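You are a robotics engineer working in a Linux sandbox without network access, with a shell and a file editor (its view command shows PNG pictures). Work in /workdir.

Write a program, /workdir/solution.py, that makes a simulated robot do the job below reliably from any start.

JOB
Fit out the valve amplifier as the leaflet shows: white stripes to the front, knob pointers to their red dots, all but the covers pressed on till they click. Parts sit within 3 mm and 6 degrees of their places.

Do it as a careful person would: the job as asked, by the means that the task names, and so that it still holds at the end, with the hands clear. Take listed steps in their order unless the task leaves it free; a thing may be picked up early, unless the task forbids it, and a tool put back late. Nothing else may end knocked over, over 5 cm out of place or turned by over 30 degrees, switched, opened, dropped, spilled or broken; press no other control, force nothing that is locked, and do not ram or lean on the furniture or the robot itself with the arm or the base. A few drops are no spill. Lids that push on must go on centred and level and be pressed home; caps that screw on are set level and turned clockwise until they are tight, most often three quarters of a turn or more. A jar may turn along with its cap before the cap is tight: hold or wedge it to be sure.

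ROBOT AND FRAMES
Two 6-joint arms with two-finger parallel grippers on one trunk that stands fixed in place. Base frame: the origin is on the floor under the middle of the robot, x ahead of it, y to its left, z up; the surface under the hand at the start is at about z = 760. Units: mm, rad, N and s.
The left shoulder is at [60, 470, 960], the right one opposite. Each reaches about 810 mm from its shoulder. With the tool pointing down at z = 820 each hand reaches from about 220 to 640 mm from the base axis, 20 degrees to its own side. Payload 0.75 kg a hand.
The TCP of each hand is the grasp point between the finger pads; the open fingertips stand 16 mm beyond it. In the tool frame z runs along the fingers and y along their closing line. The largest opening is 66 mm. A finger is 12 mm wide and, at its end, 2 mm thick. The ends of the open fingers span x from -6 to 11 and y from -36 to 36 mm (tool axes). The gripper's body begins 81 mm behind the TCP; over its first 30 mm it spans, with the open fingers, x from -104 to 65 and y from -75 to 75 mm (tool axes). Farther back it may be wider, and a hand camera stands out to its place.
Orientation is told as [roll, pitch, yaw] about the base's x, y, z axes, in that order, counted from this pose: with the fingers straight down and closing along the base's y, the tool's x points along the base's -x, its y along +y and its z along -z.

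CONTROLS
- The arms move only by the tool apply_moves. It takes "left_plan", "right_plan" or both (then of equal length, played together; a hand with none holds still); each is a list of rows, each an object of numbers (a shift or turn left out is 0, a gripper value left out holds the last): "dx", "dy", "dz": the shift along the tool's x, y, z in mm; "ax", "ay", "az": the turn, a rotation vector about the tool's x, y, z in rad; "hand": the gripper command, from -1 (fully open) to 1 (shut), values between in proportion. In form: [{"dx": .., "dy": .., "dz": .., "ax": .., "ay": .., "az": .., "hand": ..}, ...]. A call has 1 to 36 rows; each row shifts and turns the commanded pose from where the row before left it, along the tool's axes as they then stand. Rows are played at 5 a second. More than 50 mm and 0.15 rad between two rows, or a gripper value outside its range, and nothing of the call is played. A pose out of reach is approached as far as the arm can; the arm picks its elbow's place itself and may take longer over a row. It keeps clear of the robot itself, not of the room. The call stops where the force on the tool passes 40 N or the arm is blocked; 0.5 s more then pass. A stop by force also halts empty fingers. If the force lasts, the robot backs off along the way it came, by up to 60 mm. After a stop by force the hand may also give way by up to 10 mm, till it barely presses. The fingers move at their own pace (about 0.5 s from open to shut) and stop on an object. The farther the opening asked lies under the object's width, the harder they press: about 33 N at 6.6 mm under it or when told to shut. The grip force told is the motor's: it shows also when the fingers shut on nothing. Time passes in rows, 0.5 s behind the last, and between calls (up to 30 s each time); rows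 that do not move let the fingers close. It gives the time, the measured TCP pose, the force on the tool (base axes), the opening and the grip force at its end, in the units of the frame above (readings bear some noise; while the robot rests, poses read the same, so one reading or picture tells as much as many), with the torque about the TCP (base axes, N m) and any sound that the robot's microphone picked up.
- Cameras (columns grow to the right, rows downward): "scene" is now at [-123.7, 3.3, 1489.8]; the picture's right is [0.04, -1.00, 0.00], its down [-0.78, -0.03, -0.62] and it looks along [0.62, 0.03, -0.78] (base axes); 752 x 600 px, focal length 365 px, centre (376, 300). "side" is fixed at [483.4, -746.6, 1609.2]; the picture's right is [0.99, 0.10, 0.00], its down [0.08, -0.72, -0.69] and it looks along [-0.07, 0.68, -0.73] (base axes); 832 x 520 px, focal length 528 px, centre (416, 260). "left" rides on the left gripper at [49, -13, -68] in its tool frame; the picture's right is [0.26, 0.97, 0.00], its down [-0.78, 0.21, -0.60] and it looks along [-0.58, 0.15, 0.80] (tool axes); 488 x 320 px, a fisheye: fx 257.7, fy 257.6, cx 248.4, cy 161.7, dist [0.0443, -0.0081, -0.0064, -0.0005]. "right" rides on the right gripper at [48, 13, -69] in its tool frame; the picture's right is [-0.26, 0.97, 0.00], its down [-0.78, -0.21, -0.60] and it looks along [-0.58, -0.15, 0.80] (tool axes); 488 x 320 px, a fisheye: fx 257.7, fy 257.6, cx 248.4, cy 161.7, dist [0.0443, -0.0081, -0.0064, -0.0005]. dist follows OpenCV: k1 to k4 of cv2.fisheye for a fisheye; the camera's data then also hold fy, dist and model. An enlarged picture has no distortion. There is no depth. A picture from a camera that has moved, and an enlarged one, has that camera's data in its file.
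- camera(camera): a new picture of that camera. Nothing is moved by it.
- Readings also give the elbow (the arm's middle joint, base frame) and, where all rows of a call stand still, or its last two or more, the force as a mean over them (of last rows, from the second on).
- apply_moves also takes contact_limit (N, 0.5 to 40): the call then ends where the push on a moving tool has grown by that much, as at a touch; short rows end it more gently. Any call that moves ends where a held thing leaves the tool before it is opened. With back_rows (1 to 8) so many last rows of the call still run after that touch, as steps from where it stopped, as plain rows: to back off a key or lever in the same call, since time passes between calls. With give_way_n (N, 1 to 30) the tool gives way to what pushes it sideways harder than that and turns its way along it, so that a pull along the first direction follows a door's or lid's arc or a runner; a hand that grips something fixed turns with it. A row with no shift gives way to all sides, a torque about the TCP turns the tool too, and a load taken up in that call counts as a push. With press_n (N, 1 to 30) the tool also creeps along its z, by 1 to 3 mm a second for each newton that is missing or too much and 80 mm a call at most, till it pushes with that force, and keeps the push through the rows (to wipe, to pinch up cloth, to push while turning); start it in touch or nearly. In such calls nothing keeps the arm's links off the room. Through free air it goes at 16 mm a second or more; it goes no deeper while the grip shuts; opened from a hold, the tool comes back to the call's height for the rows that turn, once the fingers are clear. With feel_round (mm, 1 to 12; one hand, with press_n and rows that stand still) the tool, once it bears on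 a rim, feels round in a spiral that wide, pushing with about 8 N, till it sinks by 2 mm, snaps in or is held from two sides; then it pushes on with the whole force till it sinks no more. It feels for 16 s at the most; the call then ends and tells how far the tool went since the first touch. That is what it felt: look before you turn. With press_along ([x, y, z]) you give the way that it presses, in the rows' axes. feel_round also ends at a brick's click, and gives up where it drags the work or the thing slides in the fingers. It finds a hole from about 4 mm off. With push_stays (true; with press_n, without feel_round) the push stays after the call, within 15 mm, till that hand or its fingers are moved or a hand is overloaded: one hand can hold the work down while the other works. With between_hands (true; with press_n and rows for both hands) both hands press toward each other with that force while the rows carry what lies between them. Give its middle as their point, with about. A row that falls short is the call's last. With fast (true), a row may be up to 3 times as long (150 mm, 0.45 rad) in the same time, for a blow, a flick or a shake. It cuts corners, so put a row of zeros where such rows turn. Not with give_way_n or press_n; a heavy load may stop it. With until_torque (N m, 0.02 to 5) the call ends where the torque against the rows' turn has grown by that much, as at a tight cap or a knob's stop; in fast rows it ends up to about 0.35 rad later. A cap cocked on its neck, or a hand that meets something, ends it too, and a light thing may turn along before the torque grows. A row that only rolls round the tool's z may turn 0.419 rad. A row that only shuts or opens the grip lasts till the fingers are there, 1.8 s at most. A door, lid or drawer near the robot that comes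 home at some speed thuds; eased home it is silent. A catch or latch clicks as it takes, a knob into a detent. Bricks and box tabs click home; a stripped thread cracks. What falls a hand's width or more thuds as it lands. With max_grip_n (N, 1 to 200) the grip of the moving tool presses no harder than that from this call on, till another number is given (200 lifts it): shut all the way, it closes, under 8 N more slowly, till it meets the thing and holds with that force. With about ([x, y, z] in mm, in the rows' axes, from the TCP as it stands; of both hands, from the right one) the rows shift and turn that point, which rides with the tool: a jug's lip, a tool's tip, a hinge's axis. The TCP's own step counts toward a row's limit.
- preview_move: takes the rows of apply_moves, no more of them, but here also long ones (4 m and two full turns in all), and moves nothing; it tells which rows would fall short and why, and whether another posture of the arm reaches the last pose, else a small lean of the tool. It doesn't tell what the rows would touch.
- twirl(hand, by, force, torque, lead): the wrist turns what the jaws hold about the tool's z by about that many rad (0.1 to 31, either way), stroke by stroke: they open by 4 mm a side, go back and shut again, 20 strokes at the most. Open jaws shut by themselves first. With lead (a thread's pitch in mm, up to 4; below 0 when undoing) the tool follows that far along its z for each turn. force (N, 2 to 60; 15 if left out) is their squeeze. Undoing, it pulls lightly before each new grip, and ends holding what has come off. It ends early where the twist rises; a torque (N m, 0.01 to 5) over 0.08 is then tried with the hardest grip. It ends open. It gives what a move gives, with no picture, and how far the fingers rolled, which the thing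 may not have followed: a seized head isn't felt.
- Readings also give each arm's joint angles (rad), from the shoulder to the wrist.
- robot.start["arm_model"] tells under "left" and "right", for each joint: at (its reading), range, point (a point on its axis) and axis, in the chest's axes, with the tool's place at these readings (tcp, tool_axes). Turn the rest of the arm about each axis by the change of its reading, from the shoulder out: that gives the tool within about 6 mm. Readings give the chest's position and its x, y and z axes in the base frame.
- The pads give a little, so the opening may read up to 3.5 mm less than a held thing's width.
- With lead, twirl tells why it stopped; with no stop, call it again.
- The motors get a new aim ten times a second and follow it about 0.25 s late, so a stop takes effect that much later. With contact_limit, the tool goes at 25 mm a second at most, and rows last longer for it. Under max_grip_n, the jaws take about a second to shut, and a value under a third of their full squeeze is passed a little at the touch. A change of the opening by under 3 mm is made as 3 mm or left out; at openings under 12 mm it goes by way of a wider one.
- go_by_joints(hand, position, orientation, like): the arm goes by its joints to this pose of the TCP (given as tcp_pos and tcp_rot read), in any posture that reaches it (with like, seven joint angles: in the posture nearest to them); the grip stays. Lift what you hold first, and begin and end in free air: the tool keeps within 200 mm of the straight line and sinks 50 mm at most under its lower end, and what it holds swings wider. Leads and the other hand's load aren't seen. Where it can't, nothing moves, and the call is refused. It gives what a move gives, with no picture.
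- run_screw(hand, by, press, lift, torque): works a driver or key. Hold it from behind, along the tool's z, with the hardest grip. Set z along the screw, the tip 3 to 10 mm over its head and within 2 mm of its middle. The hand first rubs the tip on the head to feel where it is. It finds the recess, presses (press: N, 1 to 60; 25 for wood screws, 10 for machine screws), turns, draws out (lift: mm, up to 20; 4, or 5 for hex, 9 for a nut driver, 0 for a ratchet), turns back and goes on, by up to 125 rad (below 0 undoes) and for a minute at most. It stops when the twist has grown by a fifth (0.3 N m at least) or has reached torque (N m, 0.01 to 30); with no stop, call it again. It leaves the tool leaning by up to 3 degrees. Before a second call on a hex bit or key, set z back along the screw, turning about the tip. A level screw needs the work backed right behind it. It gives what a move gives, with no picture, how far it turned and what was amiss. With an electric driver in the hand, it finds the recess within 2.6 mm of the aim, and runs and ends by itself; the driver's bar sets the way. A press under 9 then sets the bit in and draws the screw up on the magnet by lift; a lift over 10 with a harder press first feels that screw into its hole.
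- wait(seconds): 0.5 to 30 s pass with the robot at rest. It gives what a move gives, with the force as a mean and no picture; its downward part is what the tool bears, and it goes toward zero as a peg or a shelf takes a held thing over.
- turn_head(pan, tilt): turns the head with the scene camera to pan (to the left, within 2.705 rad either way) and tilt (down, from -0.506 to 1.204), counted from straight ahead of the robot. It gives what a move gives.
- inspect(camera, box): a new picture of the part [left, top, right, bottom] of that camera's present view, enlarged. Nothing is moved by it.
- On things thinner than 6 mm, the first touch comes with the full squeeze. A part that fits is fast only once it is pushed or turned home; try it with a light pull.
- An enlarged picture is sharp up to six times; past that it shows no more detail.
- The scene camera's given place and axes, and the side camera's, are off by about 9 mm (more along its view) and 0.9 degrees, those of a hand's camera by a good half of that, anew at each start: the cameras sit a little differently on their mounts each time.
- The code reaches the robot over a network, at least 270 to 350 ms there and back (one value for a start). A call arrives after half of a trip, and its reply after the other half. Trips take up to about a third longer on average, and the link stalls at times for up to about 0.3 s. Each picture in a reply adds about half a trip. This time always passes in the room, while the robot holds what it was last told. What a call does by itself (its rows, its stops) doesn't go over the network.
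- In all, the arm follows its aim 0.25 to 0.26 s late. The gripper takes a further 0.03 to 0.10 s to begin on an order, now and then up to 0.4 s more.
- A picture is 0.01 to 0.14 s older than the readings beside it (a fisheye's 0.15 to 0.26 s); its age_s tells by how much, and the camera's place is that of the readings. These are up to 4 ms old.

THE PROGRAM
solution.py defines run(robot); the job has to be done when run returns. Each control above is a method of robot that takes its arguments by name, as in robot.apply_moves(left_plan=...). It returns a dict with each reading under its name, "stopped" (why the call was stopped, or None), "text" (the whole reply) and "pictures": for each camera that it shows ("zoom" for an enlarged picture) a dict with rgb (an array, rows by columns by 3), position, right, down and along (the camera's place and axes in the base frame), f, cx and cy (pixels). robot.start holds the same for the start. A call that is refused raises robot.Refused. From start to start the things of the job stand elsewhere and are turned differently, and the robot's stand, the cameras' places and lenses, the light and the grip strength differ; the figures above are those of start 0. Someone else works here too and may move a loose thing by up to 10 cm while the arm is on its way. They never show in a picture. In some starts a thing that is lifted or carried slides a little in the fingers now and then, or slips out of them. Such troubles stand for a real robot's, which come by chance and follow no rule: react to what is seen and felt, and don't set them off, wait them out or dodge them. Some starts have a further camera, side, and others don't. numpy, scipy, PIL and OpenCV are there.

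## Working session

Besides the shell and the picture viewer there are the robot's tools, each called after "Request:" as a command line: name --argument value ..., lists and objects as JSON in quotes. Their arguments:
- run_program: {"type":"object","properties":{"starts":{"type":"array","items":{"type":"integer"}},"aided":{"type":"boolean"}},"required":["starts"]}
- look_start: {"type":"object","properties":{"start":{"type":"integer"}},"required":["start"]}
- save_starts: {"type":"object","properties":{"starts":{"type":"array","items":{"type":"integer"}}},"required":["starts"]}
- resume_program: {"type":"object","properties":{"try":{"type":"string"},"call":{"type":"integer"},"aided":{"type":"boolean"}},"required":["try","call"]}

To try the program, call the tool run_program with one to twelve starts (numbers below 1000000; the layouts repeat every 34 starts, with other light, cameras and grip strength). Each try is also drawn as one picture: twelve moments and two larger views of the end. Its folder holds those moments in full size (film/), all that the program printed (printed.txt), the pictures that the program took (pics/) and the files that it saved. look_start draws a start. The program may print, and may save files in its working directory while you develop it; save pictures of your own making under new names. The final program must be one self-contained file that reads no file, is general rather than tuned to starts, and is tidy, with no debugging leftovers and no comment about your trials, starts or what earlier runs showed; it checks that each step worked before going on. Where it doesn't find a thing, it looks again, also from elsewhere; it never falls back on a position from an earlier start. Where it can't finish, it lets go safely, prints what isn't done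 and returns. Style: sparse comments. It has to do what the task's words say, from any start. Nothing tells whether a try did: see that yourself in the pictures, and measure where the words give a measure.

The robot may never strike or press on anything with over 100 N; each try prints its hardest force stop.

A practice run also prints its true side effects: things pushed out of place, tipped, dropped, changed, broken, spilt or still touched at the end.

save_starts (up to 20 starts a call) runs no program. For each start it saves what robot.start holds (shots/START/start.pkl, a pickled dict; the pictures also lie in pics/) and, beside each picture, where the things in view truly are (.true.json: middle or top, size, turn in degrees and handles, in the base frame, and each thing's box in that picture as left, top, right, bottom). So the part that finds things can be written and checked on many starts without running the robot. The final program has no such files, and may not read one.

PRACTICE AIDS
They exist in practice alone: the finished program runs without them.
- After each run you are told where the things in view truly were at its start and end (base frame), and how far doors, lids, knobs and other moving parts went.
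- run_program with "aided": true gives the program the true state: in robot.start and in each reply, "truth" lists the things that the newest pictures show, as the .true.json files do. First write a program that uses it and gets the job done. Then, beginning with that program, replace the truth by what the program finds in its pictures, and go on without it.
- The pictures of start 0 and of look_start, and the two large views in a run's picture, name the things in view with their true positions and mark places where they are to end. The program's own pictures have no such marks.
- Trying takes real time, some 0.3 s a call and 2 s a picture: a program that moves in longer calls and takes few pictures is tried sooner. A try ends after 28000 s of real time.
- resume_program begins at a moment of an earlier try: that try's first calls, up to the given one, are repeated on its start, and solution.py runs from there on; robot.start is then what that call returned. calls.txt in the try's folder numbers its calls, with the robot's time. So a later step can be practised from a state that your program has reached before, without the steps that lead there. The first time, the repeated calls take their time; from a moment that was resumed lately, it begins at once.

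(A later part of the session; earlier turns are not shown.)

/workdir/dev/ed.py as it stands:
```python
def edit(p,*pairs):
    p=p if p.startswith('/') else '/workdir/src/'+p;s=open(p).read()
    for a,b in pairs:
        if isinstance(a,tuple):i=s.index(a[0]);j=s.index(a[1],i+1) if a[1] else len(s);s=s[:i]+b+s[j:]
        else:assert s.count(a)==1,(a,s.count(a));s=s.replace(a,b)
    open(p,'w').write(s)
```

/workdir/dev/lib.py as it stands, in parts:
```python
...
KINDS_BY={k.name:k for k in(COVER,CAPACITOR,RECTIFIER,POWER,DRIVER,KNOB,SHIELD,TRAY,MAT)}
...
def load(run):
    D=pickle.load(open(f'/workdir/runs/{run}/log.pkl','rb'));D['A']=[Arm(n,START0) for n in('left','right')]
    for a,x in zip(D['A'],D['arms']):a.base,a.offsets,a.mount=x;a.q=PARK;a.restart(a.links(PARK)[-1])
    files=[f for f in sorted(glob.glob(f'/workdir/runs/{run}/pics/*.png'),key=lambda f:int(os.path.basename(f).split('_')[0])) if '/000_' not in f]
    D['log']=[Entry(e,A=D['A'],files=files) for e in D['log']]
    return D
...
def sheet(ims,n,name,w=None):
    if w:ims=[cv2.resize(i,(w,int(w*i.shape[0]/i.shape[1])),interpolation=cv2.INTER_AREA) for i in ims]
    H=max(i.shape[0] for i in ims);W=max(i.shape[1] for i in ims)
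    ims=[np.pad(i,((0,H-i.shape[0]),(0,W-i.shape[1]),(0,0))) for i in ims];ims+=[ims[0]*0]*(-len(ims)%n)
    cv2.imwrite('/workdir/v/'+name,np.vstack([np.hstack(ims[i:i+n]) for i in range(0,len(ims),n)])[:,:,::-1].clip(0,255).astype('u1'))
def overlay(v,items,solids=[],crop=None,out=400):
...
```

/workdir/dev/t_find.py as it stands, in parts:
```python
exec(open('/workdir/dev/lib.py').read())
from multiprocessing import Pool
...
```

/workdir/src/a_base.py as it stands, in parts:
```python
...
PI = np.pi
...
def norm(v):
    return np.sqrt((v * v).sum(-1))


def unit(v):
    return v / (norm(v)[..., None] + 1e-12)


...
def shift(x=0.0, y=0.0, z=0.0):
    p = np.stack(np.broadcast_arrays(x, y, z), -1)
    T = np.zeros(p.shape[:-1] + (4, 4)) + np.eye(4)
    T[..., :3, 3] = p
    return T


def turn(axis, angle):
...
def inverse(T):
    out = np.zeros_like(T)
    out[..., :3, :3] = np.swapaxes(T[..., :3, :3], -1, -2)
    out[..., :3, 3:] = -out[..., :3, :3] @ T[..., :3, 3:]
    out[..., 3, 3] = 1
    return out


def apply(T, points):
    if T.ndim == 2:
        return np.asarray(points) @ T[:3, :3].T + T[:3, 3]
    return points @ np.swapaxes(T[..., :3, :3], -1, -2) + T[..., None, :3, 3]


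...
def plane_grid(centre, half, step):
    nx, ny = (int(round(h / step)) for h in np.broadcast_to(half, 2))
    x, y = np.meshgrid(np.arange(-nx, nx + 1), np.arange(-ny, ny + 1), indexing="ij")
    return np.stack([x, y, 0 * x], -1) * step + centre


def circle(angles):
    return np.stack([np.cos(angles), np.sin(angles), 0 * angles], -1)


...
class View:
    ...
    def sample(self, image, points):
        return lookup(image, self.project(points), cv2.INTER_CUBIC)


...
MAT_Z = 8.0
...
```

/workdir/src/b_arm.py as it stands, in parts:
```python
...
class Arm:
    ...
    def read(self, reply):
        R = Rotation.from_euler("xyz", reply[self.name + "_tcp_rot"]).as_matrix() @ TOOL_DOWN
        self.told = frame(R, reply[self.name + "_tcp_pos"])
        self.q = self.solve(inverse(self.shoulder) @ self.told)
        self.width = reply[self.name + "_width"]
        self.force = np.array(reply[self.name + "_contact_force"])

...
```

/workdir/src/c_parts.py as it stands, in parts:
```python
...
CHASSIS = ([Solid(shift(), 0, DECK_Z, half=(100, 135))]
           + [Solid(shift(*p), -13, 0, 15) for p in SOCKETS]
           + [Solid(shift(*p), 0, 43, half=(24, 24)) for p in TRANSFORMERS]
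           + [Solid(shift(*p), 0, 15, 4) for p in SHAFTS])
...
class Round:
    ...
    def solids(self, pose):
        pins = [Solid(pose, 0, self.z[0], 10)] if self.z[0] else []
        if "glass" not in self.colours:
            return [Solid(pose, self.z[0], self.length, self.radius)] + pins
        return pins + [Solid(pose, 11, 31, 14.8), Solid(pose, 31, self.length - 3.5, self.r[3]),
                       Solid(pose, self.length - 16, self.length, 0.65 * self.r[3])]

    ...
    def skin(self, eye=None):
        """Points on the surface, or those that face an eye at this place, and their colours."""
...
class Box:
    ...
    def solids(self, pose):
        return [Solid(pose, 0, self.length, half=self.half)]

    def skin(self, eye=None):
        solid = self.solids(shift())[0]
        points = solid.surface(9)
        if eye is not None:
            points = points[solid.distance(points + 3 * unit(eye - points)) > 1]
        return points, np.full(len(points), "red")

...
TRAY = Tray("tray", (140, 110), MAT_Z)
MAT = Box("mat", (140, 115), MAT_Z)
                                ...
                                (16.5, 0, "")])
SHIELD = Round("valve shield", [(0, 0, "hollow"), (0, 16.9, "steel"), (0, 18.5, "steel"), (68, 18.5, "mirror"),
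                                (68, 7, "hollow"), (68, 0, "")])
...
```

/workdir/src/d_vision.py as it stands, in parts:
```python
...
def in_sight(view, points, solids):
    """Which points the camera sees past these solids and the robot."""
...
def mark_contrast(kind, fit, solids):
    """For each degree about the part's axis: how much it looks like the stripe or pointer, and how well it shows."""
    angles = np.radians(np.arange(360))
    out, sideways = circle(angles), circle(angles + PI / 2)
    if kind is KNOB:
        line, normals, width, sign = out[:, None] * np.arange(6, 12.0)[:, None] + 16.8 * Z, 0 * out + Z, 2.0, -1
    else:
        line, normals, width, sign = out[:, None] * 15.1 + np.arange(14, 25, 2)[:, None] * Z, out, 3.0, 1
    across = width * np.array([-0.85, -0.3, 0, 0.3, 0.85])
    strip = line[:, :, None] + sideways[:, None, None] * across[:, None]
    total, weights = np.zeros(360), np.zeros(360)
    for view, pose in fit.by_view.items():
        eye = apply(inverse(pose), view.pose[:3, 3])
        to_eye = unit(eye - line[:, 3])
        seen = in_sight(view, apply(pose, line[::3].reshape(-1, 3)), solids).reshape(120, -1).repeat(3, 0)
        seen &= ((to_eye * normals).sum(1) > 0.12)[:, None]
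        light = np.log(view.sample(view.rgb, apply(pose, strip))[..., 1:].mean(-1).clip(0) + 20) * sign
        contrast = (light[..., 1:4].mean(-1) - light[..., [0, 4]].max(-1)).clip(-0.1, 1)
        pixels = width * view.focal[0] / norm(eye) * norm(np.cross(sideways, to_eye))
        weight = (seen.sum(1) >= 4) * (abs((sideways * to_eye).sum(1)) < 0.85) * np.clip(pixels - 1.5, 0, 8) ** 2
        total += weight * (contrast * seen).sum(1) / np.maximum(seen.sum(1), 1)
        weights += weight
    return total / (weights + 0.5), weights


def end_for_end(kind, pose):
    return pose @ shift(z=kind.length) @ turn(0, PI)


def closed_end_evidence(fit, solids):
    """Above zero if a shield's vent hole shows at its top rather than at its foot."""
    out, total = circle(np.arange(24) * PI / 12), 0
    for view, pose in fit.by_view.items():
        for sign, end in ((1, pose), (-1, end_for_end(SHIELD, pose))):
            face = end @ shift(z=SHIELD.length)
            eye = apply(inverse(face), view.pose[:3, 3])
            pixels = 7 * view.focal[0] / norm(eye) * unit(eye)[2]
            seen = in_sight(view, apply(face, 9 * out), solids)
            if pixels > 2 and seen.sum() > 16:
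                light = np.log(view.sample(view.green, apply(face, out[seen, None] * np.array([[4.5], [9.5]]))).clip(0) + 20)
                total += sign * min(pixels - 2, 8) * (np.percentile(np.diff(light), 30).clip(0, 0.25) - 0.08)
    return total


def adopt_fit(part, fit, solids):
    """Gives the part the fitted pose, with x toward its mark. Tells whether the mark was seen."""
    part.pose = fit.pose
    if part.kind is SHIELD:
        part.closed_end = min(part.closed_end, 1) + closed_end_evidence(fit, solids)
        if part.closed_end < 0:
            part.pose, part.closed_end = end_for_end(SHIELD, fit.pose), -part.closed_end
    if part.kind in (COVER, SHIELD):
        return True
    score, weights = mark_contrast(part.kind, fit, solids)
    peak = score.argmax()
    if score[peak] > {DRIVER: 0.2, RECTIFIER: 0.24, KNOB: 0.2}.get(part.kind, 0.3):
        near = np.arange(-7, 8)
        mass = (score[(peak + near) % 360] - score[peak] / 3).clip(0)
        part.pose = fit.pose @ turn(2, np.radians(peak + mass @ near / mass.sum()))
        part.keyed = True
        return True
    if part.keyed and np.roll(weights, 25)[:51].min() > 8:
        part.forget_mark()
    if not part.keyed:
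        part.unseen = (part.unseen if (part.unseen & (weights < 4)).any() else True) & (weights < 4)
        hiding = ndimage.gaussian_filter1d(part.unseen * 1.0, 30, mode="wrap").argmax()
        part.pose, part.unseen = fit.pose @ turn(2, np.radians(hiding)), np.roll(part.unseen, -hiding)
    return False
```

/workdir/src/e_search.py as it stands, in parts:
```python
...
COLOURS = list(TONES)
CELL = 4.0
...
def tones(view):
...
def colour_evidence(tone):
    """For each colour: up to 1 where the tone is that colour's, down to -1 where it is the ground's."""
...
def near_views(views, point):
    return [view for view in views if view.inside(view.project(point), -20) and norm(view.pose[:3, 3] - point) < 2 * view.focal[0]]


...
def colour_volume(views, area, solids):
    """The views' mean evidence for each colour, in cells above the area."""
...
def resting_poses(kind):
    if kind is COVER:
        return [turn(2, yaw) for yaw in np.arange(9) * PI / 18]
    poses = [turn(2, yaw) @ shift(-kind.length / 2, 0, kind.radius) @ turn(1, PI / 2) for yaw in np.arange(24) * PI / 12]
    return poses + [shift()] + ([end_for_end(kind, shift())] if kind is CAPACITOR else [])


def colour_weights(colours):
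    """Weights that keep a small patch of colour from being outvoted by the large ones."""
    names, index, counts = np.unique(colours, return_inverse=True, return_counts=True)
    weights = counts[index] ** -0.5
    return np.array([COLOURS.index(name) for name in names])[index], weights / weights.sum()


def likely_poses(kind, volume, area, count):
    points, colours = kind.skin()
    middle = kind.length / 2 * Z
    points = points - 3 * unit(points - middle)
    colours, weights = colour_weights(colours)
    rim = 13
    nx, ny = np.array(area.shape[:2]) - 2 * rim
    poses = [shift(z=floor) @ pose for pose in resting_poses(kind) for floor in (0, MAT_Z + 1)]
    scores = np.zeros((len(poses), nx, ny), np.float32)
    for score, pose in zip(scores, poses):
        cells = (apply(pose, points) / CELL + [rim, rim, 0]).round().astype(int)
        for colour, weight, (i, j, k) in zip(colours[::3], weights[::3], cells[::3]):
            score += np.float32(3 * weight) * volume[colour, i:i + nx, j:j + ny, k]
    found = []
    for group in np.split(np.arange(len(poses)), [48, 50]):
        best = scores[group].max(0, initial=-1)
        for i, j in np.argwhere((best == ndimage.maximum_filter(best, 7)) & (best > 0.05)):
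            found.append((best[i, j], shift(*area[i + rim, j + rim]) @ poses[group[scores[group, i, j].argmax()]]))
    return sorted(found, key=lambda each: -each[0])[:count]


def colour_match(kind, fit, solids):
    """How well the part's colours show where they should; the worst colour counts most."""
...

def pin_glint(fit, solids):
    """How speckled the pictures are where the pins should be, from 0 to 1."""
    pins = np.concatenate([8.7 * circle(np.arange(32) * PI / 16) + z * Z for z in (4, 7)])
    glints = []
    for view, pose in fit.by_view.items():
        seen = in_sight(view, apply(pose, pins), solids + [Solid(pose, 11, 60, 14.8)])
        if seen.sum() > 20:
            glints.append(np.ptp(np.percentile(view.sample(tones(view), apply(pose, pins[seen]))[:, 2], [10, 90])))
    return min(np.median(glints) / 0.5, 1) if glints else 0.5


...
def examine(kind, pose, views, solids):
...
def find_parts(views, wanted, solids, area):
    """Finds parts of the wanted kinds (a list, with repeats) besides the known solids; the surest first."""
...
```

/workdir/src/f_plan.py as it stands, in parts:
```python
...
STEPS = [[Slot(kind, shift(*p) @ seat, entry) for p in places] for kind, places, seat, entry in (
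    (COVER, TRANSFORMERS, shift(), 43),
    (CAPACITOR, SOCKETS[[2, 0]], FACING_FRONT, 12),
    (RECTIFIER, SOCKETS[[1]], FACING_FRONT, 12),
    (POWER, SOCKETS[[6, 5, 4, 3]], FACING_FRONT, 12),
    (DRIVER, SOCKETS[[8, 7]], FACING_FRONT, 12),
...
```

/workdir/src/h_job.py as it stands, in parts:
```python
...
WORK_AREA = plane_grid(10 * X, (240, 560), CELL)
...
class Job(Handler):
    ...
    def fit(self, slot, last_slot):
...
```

View /workdir/v/a.png

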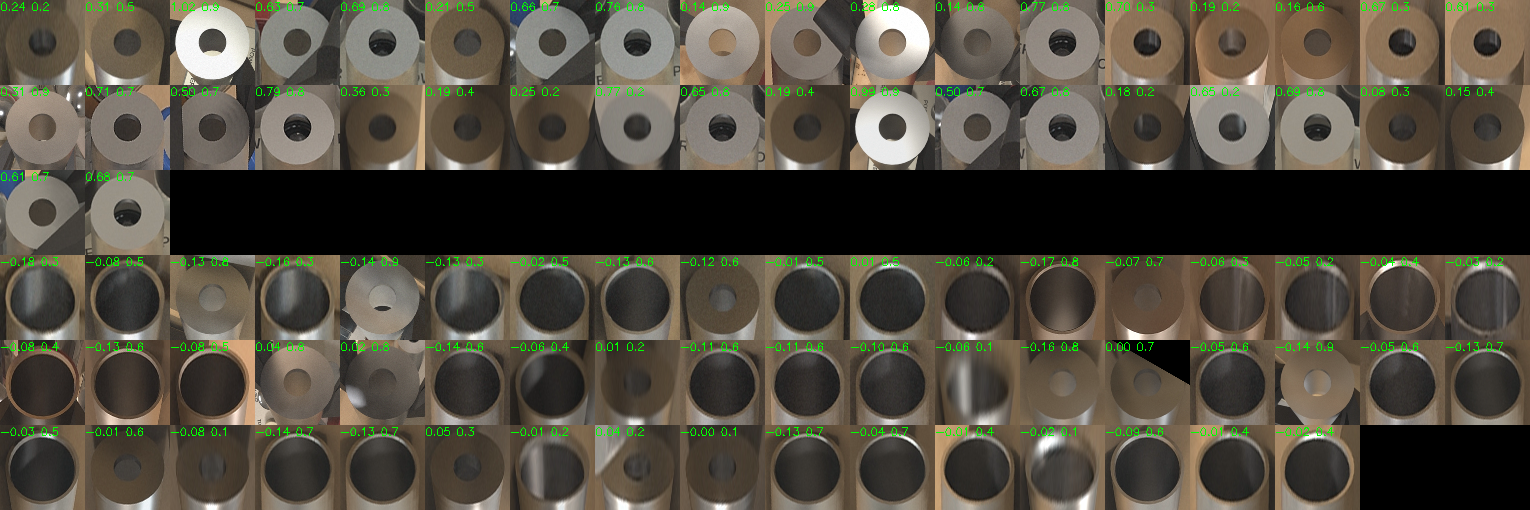

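```bash
cd /workdir && cat > /tmp/e.py <<'E'
exec(open('/workdir/dev/lib.py').read())
rows=[]
for run in ['025_start2','025_start6','025_start8','025_start13']+[os.path.basename(os.path.dirname(f)) for f in glob.glob('runs/021*/log.pkl')]:
    D=load(run)
    for i,f in enumerate(D['fits']):
        if f['kind']!='valve shield':continue
        S=CHASSIS+[s for n,p in f['others'] for s in KINDS_BY[n].solids(p)]
        for n,pose in f['by'].items():
            v=D['log'][n]['v']
            for sign,end in((0,pose),(1,end_for_end(SHIELD,pose))):
                face=end@shift(z=68);eye=apply(inverse(face),v.pose[:3,3]);face=face@turn(2,np.arctan2(eye[1],eye[0]))
                px=7*v.focal[0]/norm(eye)*unit(eye)[2];out=circle(np.arange(24)*PI/12);seen=in_sight(v,apply(face,9*out),S)
                if px>2 and seen.sum()>16:
                    im=np.ascontiguousarray(v.sample(v.rgb,apply(face,plane_grid(0,21,.5))))
                    R=np.array([4.5,5,5.5,8.5,9,9.5,12.5,13,13.5,17.5,17.7,17.9])
                    light=np.log(v.sample(v.rgb,apply(face,out[seen,None]*R[:,None]))+20.).reshape(-1,4,3,3).mean(2)
                    st=np.diff(light,axis=1)
                    st=np.concatenate([st.mean(-1,keepdims=True),3*(st[...,2:]-st[...,:1])],-1)
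                    a=norm(np.median(st[:,0]-st[:,1],0));b=norm(np.median(st[:,2]-st[:,1],0));e=(a-b*.5)/(a+b*.5+.1)
                    cv2.putText(im,f'{a:.2f} {b:.2f}',(0,10),0,.36,(0,255,0));cv2.putText(im,f'{e:.2f} {px:.0f}',(0,80),0,.36,(255,255,0));rows.append((e,im))
rows.sort(key=lambda r:r[0]);print(len(rows),np.array([r[0] for r in rows]))
sheet([r[1] for r in rows if abs(r[0])<.6],18,'a.png')
E
python3 /tmp/e.py
```

```text
181 [-0.85 -0.83 -0.82 -0.8  -0.8  -0.79 -0.79 -0.78 -0.77 -0.76 -0.76 -0.76 -0.76 -0.76 -0.76 -0.76 -0.76 -0.76 -0.76 -0.75 -0.75 -0.75 -0.74 -0.73 -0.73 -0.73 -0.73 -0.73 -0.73 -0.73 -0.72 -0.72 -0.72
 -0.72 -0.71 -0.71 -0.71 -0.71 -0.71 -0.71 -0.71 -0.71 -0.7  -0.7  -0.69 -0.69 -0.69 -0.68 -0.67 -0.67 -0.66 -0.66 -0.66 -0.66 -0.65 -0.65 -0.65 -0.64 -0.64 -0.64 -0.64 -0.64 -0.63 -0.63 -0.63 -0.62
 -0.62 -0.62 -0.62 -0.62 -0.61 -0.61 -0.61 -0.6  -0.6  -0.6  -0.6  -0.6  -0.57 -0.57 -0.56 -0.56 -0.54 -0.54 -0.53 -0.51 -0.51 -0.5  -0.49 -0.49 -0.44 -0.44 -0.43 -0.42 -0.4  -0.39 -0.34 -0.13  0.19
  0.27  0.35  0.42  0.47  0.5   0.5   0.55  0.56  0.58  0.6   0.62  0.66  0.68  0.69  0.7   0.73  0.73  0.76  0.77  0.77  0.78  0.78  0.79  0.79  0.79  0.8   0.8   0.8   0.8   0.81  0.81  0.81  0.82
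  0.82  0.83  0.83  0.83  0.83  0.83  0.84  0.84  0.84  0.84  0.84  0.84  0.85  0.85  0.85  0.85  0.85  0.85  0.86  0.86  0.86  0.86  0.87  0.87  0.87  0.87  0.87  0.87  0.87  0.87  0.87  0.88  0.88
  0.88  0.88  0.88  0.88  0.88  0.88  0.88  0.88  0.89  0.89  0.9   0.9   0.91  0.91  0.91  0.92]
```

View /workdir/v/a.png

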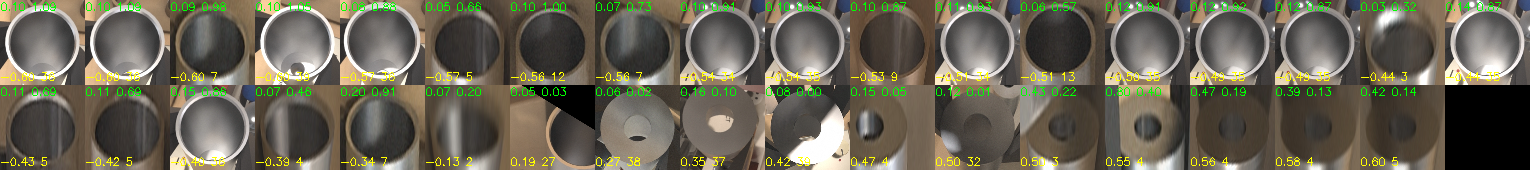

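```bash
cd /workdir && python3 - <<'E'
exec(open('dev/ed.py').read())
edit('d_vision.py',
("    \"\"\"Above zero if a shield's vent hole shows at its top rather than at its foot.\"\"\"\n    out, total = circle(np.arange(24) * PI / 12), 0\n",
 "    \"\"\"Above zero if a shield shows its vent hole at its top or its thin rim at its foot.\"\"\"\n    out, total = circle(np.arange(24) * PI / 12), 0\n    radii = np.array([[4.5, 5, 5.5], [8.5, 9, 9.5], [12.5, 13, 13.5], [17.5, 17.7, 17.9]])\n"),
(("                light = np.log(view.sample(view.green, apply(face","    return total"),
"""                light = np.log(view.sample(view.rgb, apply(face, out[seen, None, None] * radii[..., None])) + 20.0).mean(2)
                steps = np.diff(light @ [[1 / 3, -3], [1 / 3, 0], [1 / 3, 3]], axis=1)
                vent, rim = norm(np.median(steps[:, ::2] - steps[:, 1:2], 0)) * [1, 0.5]
                total += sign * min(pixels - 2, 6) * (vent - rim) / (vent + rim + 0.1)
"""),
("min(part.closed_end, 1)","min(part.closed_end, 6)"))
E
cat > /tmp/e.py <<'E'
exec(open('/workdir/dev/lib.py').read())
ims=[]
for run in ['025_start6','025_start13']:
    D=load(run);S0=D['surveys'][0];T=[p for k,p in D['surveys'][-1]['loose'] if k=='valve shield'][0];print(T[:3,2:].T)
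    V=[D['log'][n]['v'] for n in S0['views']];so=CHASSIS+TRAY.solids(S0['mats'][0])+MAT.solids(S0['mats'][1])+[s for k,p in S0['loose'] for s in KINDS_BY[k].solids(p)]
    s=examine(SHIELD,T,V,so);print(s.score,s.fit.share,s.fit.count,colour_match(SHIELD,s.fit,so))
    vol=colour_volume(V,WORK_AREA,so)
    for sc,p in likely_poses(SHIELD,vol,WORK_AREA,14):
        s=examine(SHIELD,p,V,so);print(np.round(sc,2),apply(p,34*Z),p[2,2].round(),round(s.score,2),round(s.fit.share,2))
    ims+=[overlay(v,[],so,(apply(T,34*Z),160),200) for v in near_views(V,T[:3,3])][:7]
sheet(ims,7,'a.png')
E
python3 /tmp/e.py
```

```text
[[  -0.93   -0.37   -0.01]
 [  -7.32 -376.3    27.28]]
-0.00914900876006496 0.045995624473093466 1271 -0.49891043
0.35 [-178.   -52.    27.5] 0.0 0.1 0.14
0.3 [-178.  -108.    27.5] 0.0 0.11 0.18
0.29 [-178.  -176.    27.5] 0.0 0.02 0.05
0.27 [-178.  -88.   43.] 1.0 0.03 0.06
0.26 [-178.   456.    27.5] 0.0 0.02 0.02
0.24 [-178.  460.   43.] 1.0 0.03 0.03
0.2 [-178. -176.   43.] 1.0 0.03 0.05
0.2 [-178.   400.    27.5] 0.0 0.01 0.04
0.2 [-178.   376.    27.5] 0.0 0.01 0.05
0.19 [-178.  -340.    27.5] 0.0 0.01 0.06
0.17 [-178. -208.   43.] 1.0 0.04 0.07
0.16 [-178.    48.    27.5] 0.0 -0.0 0.04
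0.16 [-178.  372.   43.] 1.0 0.03 0.05
0.16 [-178.   140.    27.5] 0.0 0.01 0.04
[[   0.92    0.39    0.01]
 [   4.82 -362.46   27.14]]
0.003821192028094095 0.0652018112760482 1047 -0.24133302
0.66 [126. 508.  43.] 1.0 0.05 0.05
0.59 [130.  508.   27.5] 0.0 0.06 0.08
0.49 [-178.   508.    27.5] 0.0 0.11 0.11
0.49 [-178.   476.    27.5] 0.0 0.02 0.04
0.43 [-178.  492.   34.] 1.0 0.01 0.01
0.33 [198. 508.  43.] 1.0 0.07 0.1
0.31 [-178.   44.   43.] 1.0 0.03 0.04
0.3 [   2. -336.   43.] 1.0 0.31 0.54
0.28 [-178.    16.    27.5] 0.0 0.13 0.16
0.22 [-178.    72.    27.5] 0.0 0.1 0.16
0.2 [ 198.  -508.    27.5] 0.0 0.04 0.16
0.17 [-178.  -308.    27.5] 0.0 0.0 0.05
0.16 [-178.  -244.    27.5] 0.0 0.02 0.05
0.15 [-178.   200.    27.5] 0.0 0.04 0.09
```

View /workdir/v/a.png

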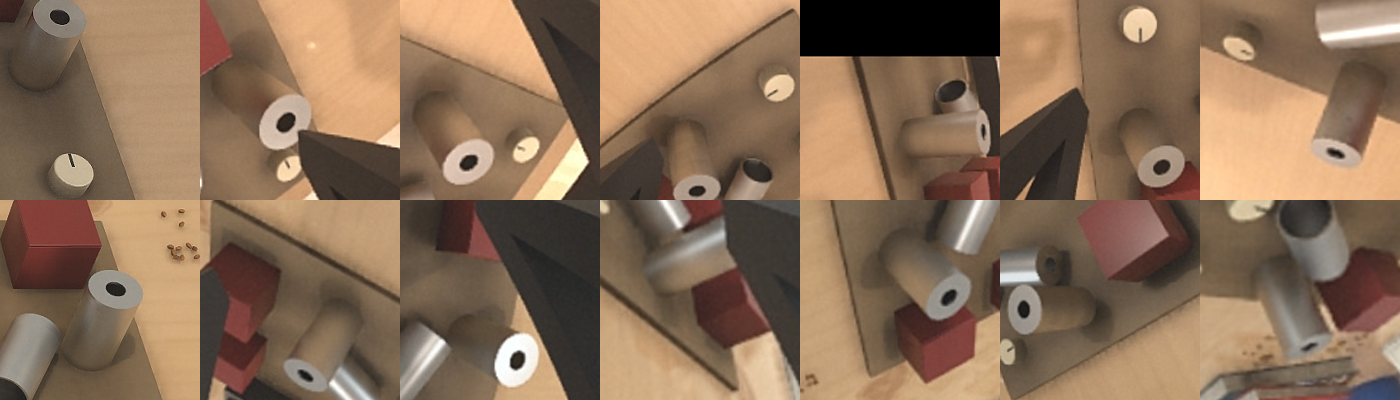

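```bash
cd /workdir && python3 - <<'E'
exec(open('dev/ed.py').read())
edit('e_search.py',
(("def likely_poses","def pin_glint"),'''def tell_tale(kind, pose, eye=None):
    """The part's skin and colours. A standing shield's side mirrors the ground, so only its top counts."""
    points, colours = kind.skin(eye)
    if kind is SHIELD and abs(pose[2, 2]) > 0.85:
        top = np.concatenate([radius * circle(np.arange(16) * PI / 8) for radius in (10, 13, 16)]) + kind.length * Z
        return top, np.full(len(top), "steel")
    return points, colours


def likely_poses(kind, volume, area, count):
    rim = 13
    nx, ny = np.array(area.shape[:2]) - 2 * rim
    poses = [shift(z=floor) @ pose for pose in resting_poses(kind) for floor in (0, MAT_Z + 1)]
    scores = np.zeros((len(poses), nx, ny), np.float32)
    for score, pose in zip(scores, poses):
        points, colours = tell_tale(kind, pose)
        colours, weights = colour_weights(colours)
        points = points - 3 * unit(points - kind.length / 2 * Z)
        cells = (apply(pose, points) / CELL + [rim, rim, 0]).round().astype(int)
        for colour, weight, (i, j, k) in zip(colours[::3], weights[::3], cells[::3]):
            score += np.float32(3 * weight) * volume[colour, i:i + nx, j:j + ny, k]
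    found = []
    for group in np.split(np.arange(len(poses)), [48, 50]):
        best = scores[group].max(0, initial=-1)
        best -= ndimage.grey_opening(np.pad(best, 15, "edge"), 15)[15:-15, 15:-15].clip(0)
        for i, j in np.argwhere(((best == ndimage.maximum_filter(best, 7)) & (best > 0.05))[1:-1, 1:-1]) + 1:
            found.append((best[i, j], shift(*area[i + rim, j + rim]) @ poses[group[scores[group, i, j].argmax()]]))
    return sorted(found, key=lambda each: -each[0])[:count]


def colour_match(kind, fit, solids):
    """How well the part's colours show where they should; the worst colour counts most."""
    colours, values = [], []
    for view, pose in fit.by_view.items():
        points, names = tell_tale(kind, pose, apply(inverse(pose), view.pose[:3, 3]))
        seen = in_sight(view, apply(pose, points), solids)
        if seen.any():
            evidence = colour_evidence(view.sample(tones(view), apply(pose, points[seen])))
            values += [evidence[COLOURS.index(name), i] for i, name in enumerate(names[seen])]
            colours += list(names[seen])
    means = [np.mean(values, where=np.equal(colours, name)) for name in set(colours) if colours.count(name) > len(colours) / 20]
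    return (min(means) + np.mean(means)) / 2 if means else -1


'''))
E
cat > dev/t_find2.py <<'E'
exec(open('/workdir/dev/lib.py').read())
from multiprocessing import Pool
def one(run):
    cv2.setNumThreads(1);D=load(run);S0=D['surveys'][0];V=[D['log'][n]['v'] for n in S0['views']];t=time.time()
    F=find_parts(V,[s.kind for st in STEPS for s in st],CHASSIS+TRAY.solids(S0['mats'][0])+MAT.solids(S0['mats'][1]),WORK_AREA)
    return f"{run} {len(F)} {time.time()-t:.0f}s "+' '.join(f"{f.kind.name[:3]}{'^' if f.upright else '_'}{f.score:.2f}" for f in sorted(F,key=lambda f:f.score)[:5])+' | '+' '.join(f"{'^' if f.upright else '_'}{f.score:.2f}/{f.closed_end:.1f}" for f in F if f.kind is SHIELD)
with Pool(2) as p:print(*p.map(one,sys.argv[1:]),sep='\n')
E
export OMP_NUM_THREADS=1 OPENBLAS_NUM_THREADS=1; python3 dev/t_find2.py 025_start{2,6,8,13}; python3 dev/t_find.py | cut -c1-190
```

```text
025_start2 16 45s amp^0.30 dri^0.33 amp^0.33 dri^0.34 rec^0.35 | _0.46/4.0 _0.42/3.1
025_start6 16 49s dri^0.31 dri^0.31 pow^0.35 pow^0.36 pow_0.37 | ^0.80/17.6 _0.51/3.0
025_start8 16 44s amp^0.26 val_0.32 dri^0.33 dri^0.35 val_0.37 | _0.37/5.4 _0.32/4.7
025_start13 16 32s dri^0.38 dri^0.39 rec^0.41 cap_0.41 cap_0.43 | ^0.62/15.2 _0.54/6.4
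0: 16 21s min 0.38 mats 0.47 0.71 0.1 ring off [0.6 0.8 1.1] ends [1.51 3.11] []
1: 16 27s min 0.34 mats 0.43 0.78 0.1 ring off [0.7 1.6 1.6] ends [1.71 2.76] ['valve s d0.1 c-1.00 s0.41', 'power v d2.3 c1.00 s0.36', 'driver  d2.1 c1.00 s0.34']
2: 16 21s min 0.34 mats 0.44 0.72 0.0 ring off [0.5 0.6 0.7] ends [1.6  1.59] []
3: 16 23s min 0.36 mats 0.42 0.73 0.1 ring off [ 0.8  1.5 18.1] ends [8.52 4.  ] ['valve s d0.2 c-1.00 s0.37']
4: 16 26s min 0.33 mats 0.47 0.77 0.1 ring off [ 1.2  1.4 17.3] ends [0.51 0.41] []
5: 16 25s min 0.30 mats 0.45 0.73 0.7 ring off [0.8 1.  1.1] ends [3.29 0.12] ['valve s d0.3 c-1.00 s0.30']
6: 16 29s min 0.32 mats 0.45 0.74 0.0 ring off [0.7 0.7 1. ] ends [20.32  0.54] []
7: 16 29s min 0.27 mats 0.47 0.76 0.1 ring off [ 1.2  1.7 19.8] ends [0.71 4.46] []
8: 16 26s min 0.34 mats 0.43 0.74 0.1 ring off [1.  1.  1.1] ends [3.69 3.27] ['driver  d2.2 c1.00 s0.37']
9: 16 26s min 0.36 mats 0.47 0.69 0.3 ring off [ 1.8 19.  22.6] ends [2.35 4.27] []
10: 16 21s min 0.35 mats 0.46 0.74 0.1 ring off [ 2.4 18.7 19.2] ends [9.65 1.23] []
12: 16 26s min 0.37 mats 0.48 0.81 0.1 ring off [1.1 1.2 1.6] ends [3.64 2.42] []
13: 16 22s min 0.38 mats 0.45 0.70 0.1 ring off [0.7 0.9 1. ] ends [18.47  4.64] []
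23: 16 22s min 0.36 mats 0.47 0.77 0.3 ring off [ 0.6  1.  19.2] ends [3.61 0.61] []
32: 16 25s min 0.37 mats 0.47 0.73 0.1 ring off [0.4 0.6 0.9] ends [2.62 0.45] ['valve s d0.3 c-1.00 s0.37']
44: 16 24s min 0.30 mats 0.44 0.78 0.1 ring off [ 2.9 18.4 18.9] ends [9.86 1.11] []
```

```bash
cd /workdir && cat > /tmp/e2.py <<'E'
exec(open('/workdir/dev/lib.py').read())
for run in ['025_start2','025_start6','025_start8','025_start13']:
    D=load(run);E=np.array([s['werr'] for s in D['servo']]);print(run,len(E),E.mean(0),E.std(0),np.percentile(norm(E),[50,90,99,100]))
    for s in D['servo']:
        if norm(s['werr'])>5 and s['t']>100 or (run[-1]=='8' and 1315<s['t']<1336):print('  ',round(s['t']),s['arm'],s['werr'],s['q'],(s['q']-s['goal'])*1000,s['heading'],s['F'])
E
python3 /tmp/e2.py; grep -h "pick \|meet" runs/025_start*/notes.txt | python3 -c "
import sys,re,numpy as np
for l in sys.stdin:
    v=np.array(re.findall(r'\[([-\d. ]+)\]',l)[0].split(),float)
    if np.linalg.norm(v[:3])>3.5:print(l,end='')"
```

```text
025_start2 243 [-0.08 -0.   -0.19] [0.93 0.86 1.79] [1.48 3.56 5.94 9.66]
   381 right [-0.5   0.06 -9.65] [0.5  0.87 0.77 0.3  1.4  2.13] [-1.07 18.17 -2.63  5.08 -0.28 -2.61] [ 0.19  1.    1.    1.   -1.   -1.  ] [6.6 2.9 1.2]
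   384 right [ 1.48 -0.27  5.13] [0.5  0.87 0.75 0.28 1.4  2.15] [-1.27 -6.28 -4.59 -1.29  1.3   3.06] [ 1.  1. -1. -1.  1.  1.] [-11.5  -6.8  -2.5]
   406 right [ 1.68 -0.39  5.11] [0.51 0.88 0.78 0.27 1.37 2.14] [  0.63  -2.9  -12.23  -8.68   8.04  11.13] [-0.14 -1.   -1.   -0.87  1.    1.  ] [ 2.6  1.8 -3.4]
   557 right [0.53 0.68 5.42] [ 0.7   0.96  0.62 -0.07  1.35 -2.59] [  0.06  -3.56 -10.28   0.75   7.51  -0.18] [ 0.07 -0.33 -1.    1.    1.   -0.06] [-7.2 -5.2 -3.2]
   898 left [ 0.    0.58 -7.33] [ 0.9   0.97  0.77  0.23  0.62 -0.22] [ -1.27   6.23  11.64   8.34 -14.97 -11.13] [-1.  1.  1.  1. -1. -1.] [ 6.6 -7.7  2.8]
   901 left [0.04 0.35 5.95] [ 0.9   0.96  0.76  0.23  0.64 -0.22] [-1.66 -8.07 -3.36  5.74 10.32 -5.37] [ 1. -1. -1. -1.  1.  1.] [-1.   2.5 -4.5]
   1067 left [-0.1   0.94 -5.63] [0.76 0.93 0.71 0.21 1.29 2.55] [-1.06  9.71 -1.21  0.27  1.12 -6.69] [ 0.73  0.86  1.    0.4  -1.   -1.  ] [-4.4  4.6  0.3]
   1420 right [-4.33  3.56  1.85] [0.62 0.31 1.7  1.31 0.81 1.93] [10.48 -3.66  0.88  2.49 -1.68  4.28] [ 1.  1. -1.  1. -1.  1.] [-5.2 -4.5  0.4]
025_start6 314 [-0.05  0.04  0.09] [0.77 0.85 1.88] [ 1.48  2.87  8.7  11.13]
   265 right [-0.83 -0.28 11.1 ] [ 0.89  1.05  0.54  0.49  0.98 -0.94] [  1.4  -27.25  20.54  -0.84  -5.84  -6.18] [-0.35 -1.    1.    1.   -1.   -1.  ] [ 7.5  9.  -0.2]
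   269 right [ 0.44  0.42 -7.24] [ 0.88  1.1   0.53  0.51  0.97 -0.95] [-0.14 14.93 -6.82  1.55 -3.42  1.55] [-1.  1. -1.  1. -1. -1.] [-12.2 -15.    2.6]
   274 right [-0.79 -0.71 -4.91] [ 0.88  1.09  0.55  0.52  0.96 -0.96] [-0.38  4.43  5.19  2.81 -0.26  1.09] [-0.29 -1.    1.    1.   -1.   -1.  ] [11.2 13.6 -3.1]
   532 left [ -0.85   2.45 -10.81] [ 0.94  0.9   0.74 -0.09  1.26 -2.75] [-0.06 11.03 12.43 -4.21 -4.55  4.32] [-0.24  1.    1.   -1.   -1.    1.  ] [ 4.  -6.   2.3]
   535 left [ 1.69 -1.02  8.69] [ 0.93  0.88  0.76 -0.08  1.23 -2.77] [ -4.14 -10.4   -7.21   9.88   1.8  -10.32] [-1. -1.  1.  1. -1. -1.] [  7.1 -10.5   0.2]
   945 left [ 0.41  1.81 -6.29] [ 0.92  0.81  0.82 -0.21  1.35  0.91] [ -2.11   2.78  15.28  -1.53 -10.86   1.13] [-0.24 -0.53  1.   -1.   -1.    1.  ] [ 1.  -0.4 -2.7]
   1106 left [-2.86  2.05 -8.84] [0.98 0.87 0.77 0.   1.5  2.49] [  2.39   0.98  27.75  -0.91 -13.51   5.73] [-0.25 -0.04  1.    0.   -1.    0.45] [ 0.3 -2.  -1.4]
   1556 left [-0.64 -0.14 -5.74] [ 1.23  1.12  0.61  0.07  0.88 -0.14] [-0.73 12.13 -6.21  7.18 -1.23 -5.71] [-0.3  1.   1.   1.  -1.  -1. ] [ 0.8 -4.2  1.9]
   1569 left [ 0.78 -1.04  4.91] [ 1.23  1.11  0.61  0.06  0.87 -0.15] [ 0.01 -6.45 -0.94 -2.29 -0.89  2.52] [ 0.09 -1.   -1.   -0.48  1.    0.78] [ 0.9 -0.9 -3.2]
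025_start8 259 [-0.01  0.01  0.04] [1.13 1.12 1.72] [1.79 3.21 6.9  8.76]
   137 left [-1.77  1.76 -6.9 ] [ 0.75  0.71  1.07 -0.43  1.58  2.25] [-0.63  5.04 15.2   1.15 -7.11  2.46] [-1.  1.  1. -1. -1.  1.] [ 2.4 -3.8  2.2]
   142 left [-0.26  0.05  5.81] [ 0.43  0.38  1.36 -0.11  1.23  2.89] [ -1.83 -13.2    2.57   5.18  -2.86  -0.34] [-1. -1.  1.  1. -1.  1.] [ 8.5 -3.8  0.9]
   259 right [2.1  0.17 6.24] [ 1.02  0.64  0.94 -0.07  1.06 -0.07] [ -2.94  -0.54 -17.4    1.55  10.29  -4.22] [-0.47 -1.    1.   -1.   -1.    1.  ] [6.  9.9 1.4]
   287 right [-1.38 -0.82 -6.26] [ 1.03  0.52  1.01 -0.07  1.12 -0.07] [ 1.36  0.09 17.46 -0.86 -7.43  1.57] [ 1.   -1.    1.   -0.13  1.    0.16] [ 5.8 10.2  1.1]
   574 left [-4.09 -3.76 -0.46] [ 0.44  0.83  1.07 -0.58  1.51 -1.91] [10.21 -9.7  21.04 -1.02 -5.9  10.4 ] [ 1.  1. -1. -1. -1. -1.] [-9.3  4.8  0.9]
   814 left [0.41 1.66 7.4 ] [ 0.79  0.94  0.58 -0.02  1.39  0.11] [ -1.94 -19.29  14.03  -1.22  -3.12   1.35] [ 0.02 -1.    1.   -0.15 -1.    0.9 ] [10.3 -8.7  0.7]
   818 left [-0.21  0.05 -8.76] [ 0.79  0.96  0.63 -0.02  1.33  0.12] [  0.35   0.88  27.25  -0.62 -26.61   4.23] [ 0.92  1.    1.   -0.41 -1.    1.  ] [ 3.  -3.9  2.7]
   1321 left [ 1.14 -1.73 -2.59] [ 1.15  0.99  0.97  0.32  0.46 -0.34] [ -1.04  13.08 -16.34   3.21   2.52  -0.61] [-0.01  1.    1.    1.   -1.   -1.  ] [ 0.3 -1.4  2.3]
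   1325 left [ 0.95 -0.08  0.12] [ 1.15  1.01  0.99  0.35  0.42 -0.37] [-1.33  1.65 -3.86 -0.81  2.36  2.54] [ 0.48  1.    1.    1.   -1.   -1.  ] [ 1.7 -1.8  1.9]
   1334 left [-0.29 -0.59  1.41] [ 1.15  0.96  0.98  0.3   0.47 -0.32] [ 0.2   1.05 -8.72 -3.13 11.1   1.82] [ 0.08 -1.   -1.   -1.    1.    1.  ] [-0.5  1.  -4.3]
   1423 right [-2.54  5.47  0.81] [0.8  0.64 1.19 1.02 0.97 2.46] [  9.65   8.   -13.92   1.86  -3.54   0.03] [ 1.  1. -1.  1. -1.  1.] [-6.2 -7.  -0.9]
025_start13 316 [-0.18 -0.07  0.09] [0.86 0.78 2.32] [ 1.42  3.1   9.36 17.25]
   383 right [-0.86 -0.78 -9.06] [0.53 0.87 0.76 0.22 1.4  2.12] [-0.67 11.11  8.37  1.09 -6.45 -4.28] [-0.  1.  1.  1. -1. -1.] [5.7 2.9 2.2]
   386 right [ 0.92 -0.95  6.56] [0.52 0.86 0.78 0.23 1.39 2.11] [-3.2  -9.55 -2.86  2.91  5.31 -3.68] [-1. -1.  1.  1. -1. -1.] [10.4  5.7 -0.8]
   632 right [-1.1  -0.48 -9.01] [0.65 0.93 0.69 0.12 1.3  2.76] [-0.84 11.44  6.44  4.37 -4.94 -4.82] [-0.    0.53  1.    1.   -1.   -1.  ] [ 2.8  2.7 -0.4]
   1027 left [-1.69  0.86 -5.43] [0.71 0.91 0.87 0.39 0.75 2.59] [ 0.05  2.88  8.46  3.19 -0.08 -6.49] [-0.29  1.    1.    1.   -1.   -1.  ] [-6.5  5.5 -0.7]
   1106 left [-0.12  0.73 -6.22] [ 0.91  1.08  0.55  0.13  0.82 -0.17] [-1.19 10.96 -5.84  2.47  5.9  -1.11] [-1.  1.  1.  1. -1. -1.] [-8.7 11.8  0.1]
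   1260 left [-1.86  1.11 -5.24] [0.7  0.91 0.88 0.42 1.15 2.15] [-0.15  7.2   1.48  0.9   5.86 -0.05] [ 0.15  1.    1.   -0.58 -1.   -0.26] [-4.9  3.6  1.6]
   1276 left [ 2.59 -0.8   4.55] [0.7  0.89 0.84 0.41 1.18 2.16] [ -0.69   3.27 -21.19  -5.92  10.44   5.7 ] [ 0.39 -1.   -1.   -1.    1.    1.  ] [-1.8  0.9 -3.6]
   1395 left [-3.45  0.3  -3.75] [0.12 0.39 1.9  0.69 0.81 1.58] [ 2.09  1.94  9.48 -4.61 -4.02  1.28] [-1.  1.  1.  1. -1. -1.] [ 1.4 -0.4  2.9]
   1781 left [-1.37  0.86 -4.85] [ 0.82  0.91  0.66 -0.56  1.37  2.77] [ 0.14  3.83  5.82  2.17  3.08 -6.79] [ 1.  1.  1. -1. -1.  1.] [-9.4 10.3 -1.5]
   1889 right [1.27 1.27 8.51] [0.14 0.9  1.07 0.48 1.8  0.69] [  0.6  -15.49  -2.39   5.58   7.69  19.18] [ 1.  1. -1. -1.  1. -1.] [-6.6 -1.2 11.6]
   1893 right [ 1.34  1.67 17.12] [0.14 0.9  1.07 0.49 1.8  0.69] [ -0.04 -29.23  -4.57  11.08  23.32  26.49] [-0.36  1.    0.11 -1.   -1.   -1.  ] [-9.4 -1.6 27.8]
   1902 right [1.42 0.01 9.29] [0.14 0.81 1.04 0.51 1.88 0.74] [ -0.49 -23.02   3.01  -0.27  -2.84  -5.43] [ 0. -1. -1.  1.  1.  1.] [-0.9 -0.8 -3.9]
   1917 left [ 2.64 -0.3   4.98] [ 0.04  0.2   1.67  0.26  1.1  -2.89] [  1.55  -3.72 -10.3   -2.97   0.56  -0.74] [ 1.  1. -1.  1. -1. -1.] [-5.1  1.1 -0.5]
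   2066 right [ 2.82  4.2  12.51] [0.14 0.89 1.07 0.49 1.8  0.68] [  2.64 -21.7   -5.65  15.78   6.51  11.76] [-1.  1. -1.  1.  1. -1.] [-7.4  0.8 13.4]
   2070 right [-3.62 -2.16 -9.11] [0.16 0.98 1.01 0.43 1.83 0.63] [  1.6   17.52   3.12 -12.81   0.35  -8.84] [ 1.  1. -1. -1.  1. -1.] [-7.2 -0.9  1.8]
[1896|130] pick pick [ 35. 4.1 -35.8 -1.7 -0.2 1.4] [ 4.1 -0.1 5.3]
[648|74] meet [ 2.1 -5. -5.3 1.2 1.5 -0.6]
[1328|107] pick pick [-6.7 1.1 -1.1 -0.7 -1.8 0.2] [ 1.8 -1.1 2.6]
```

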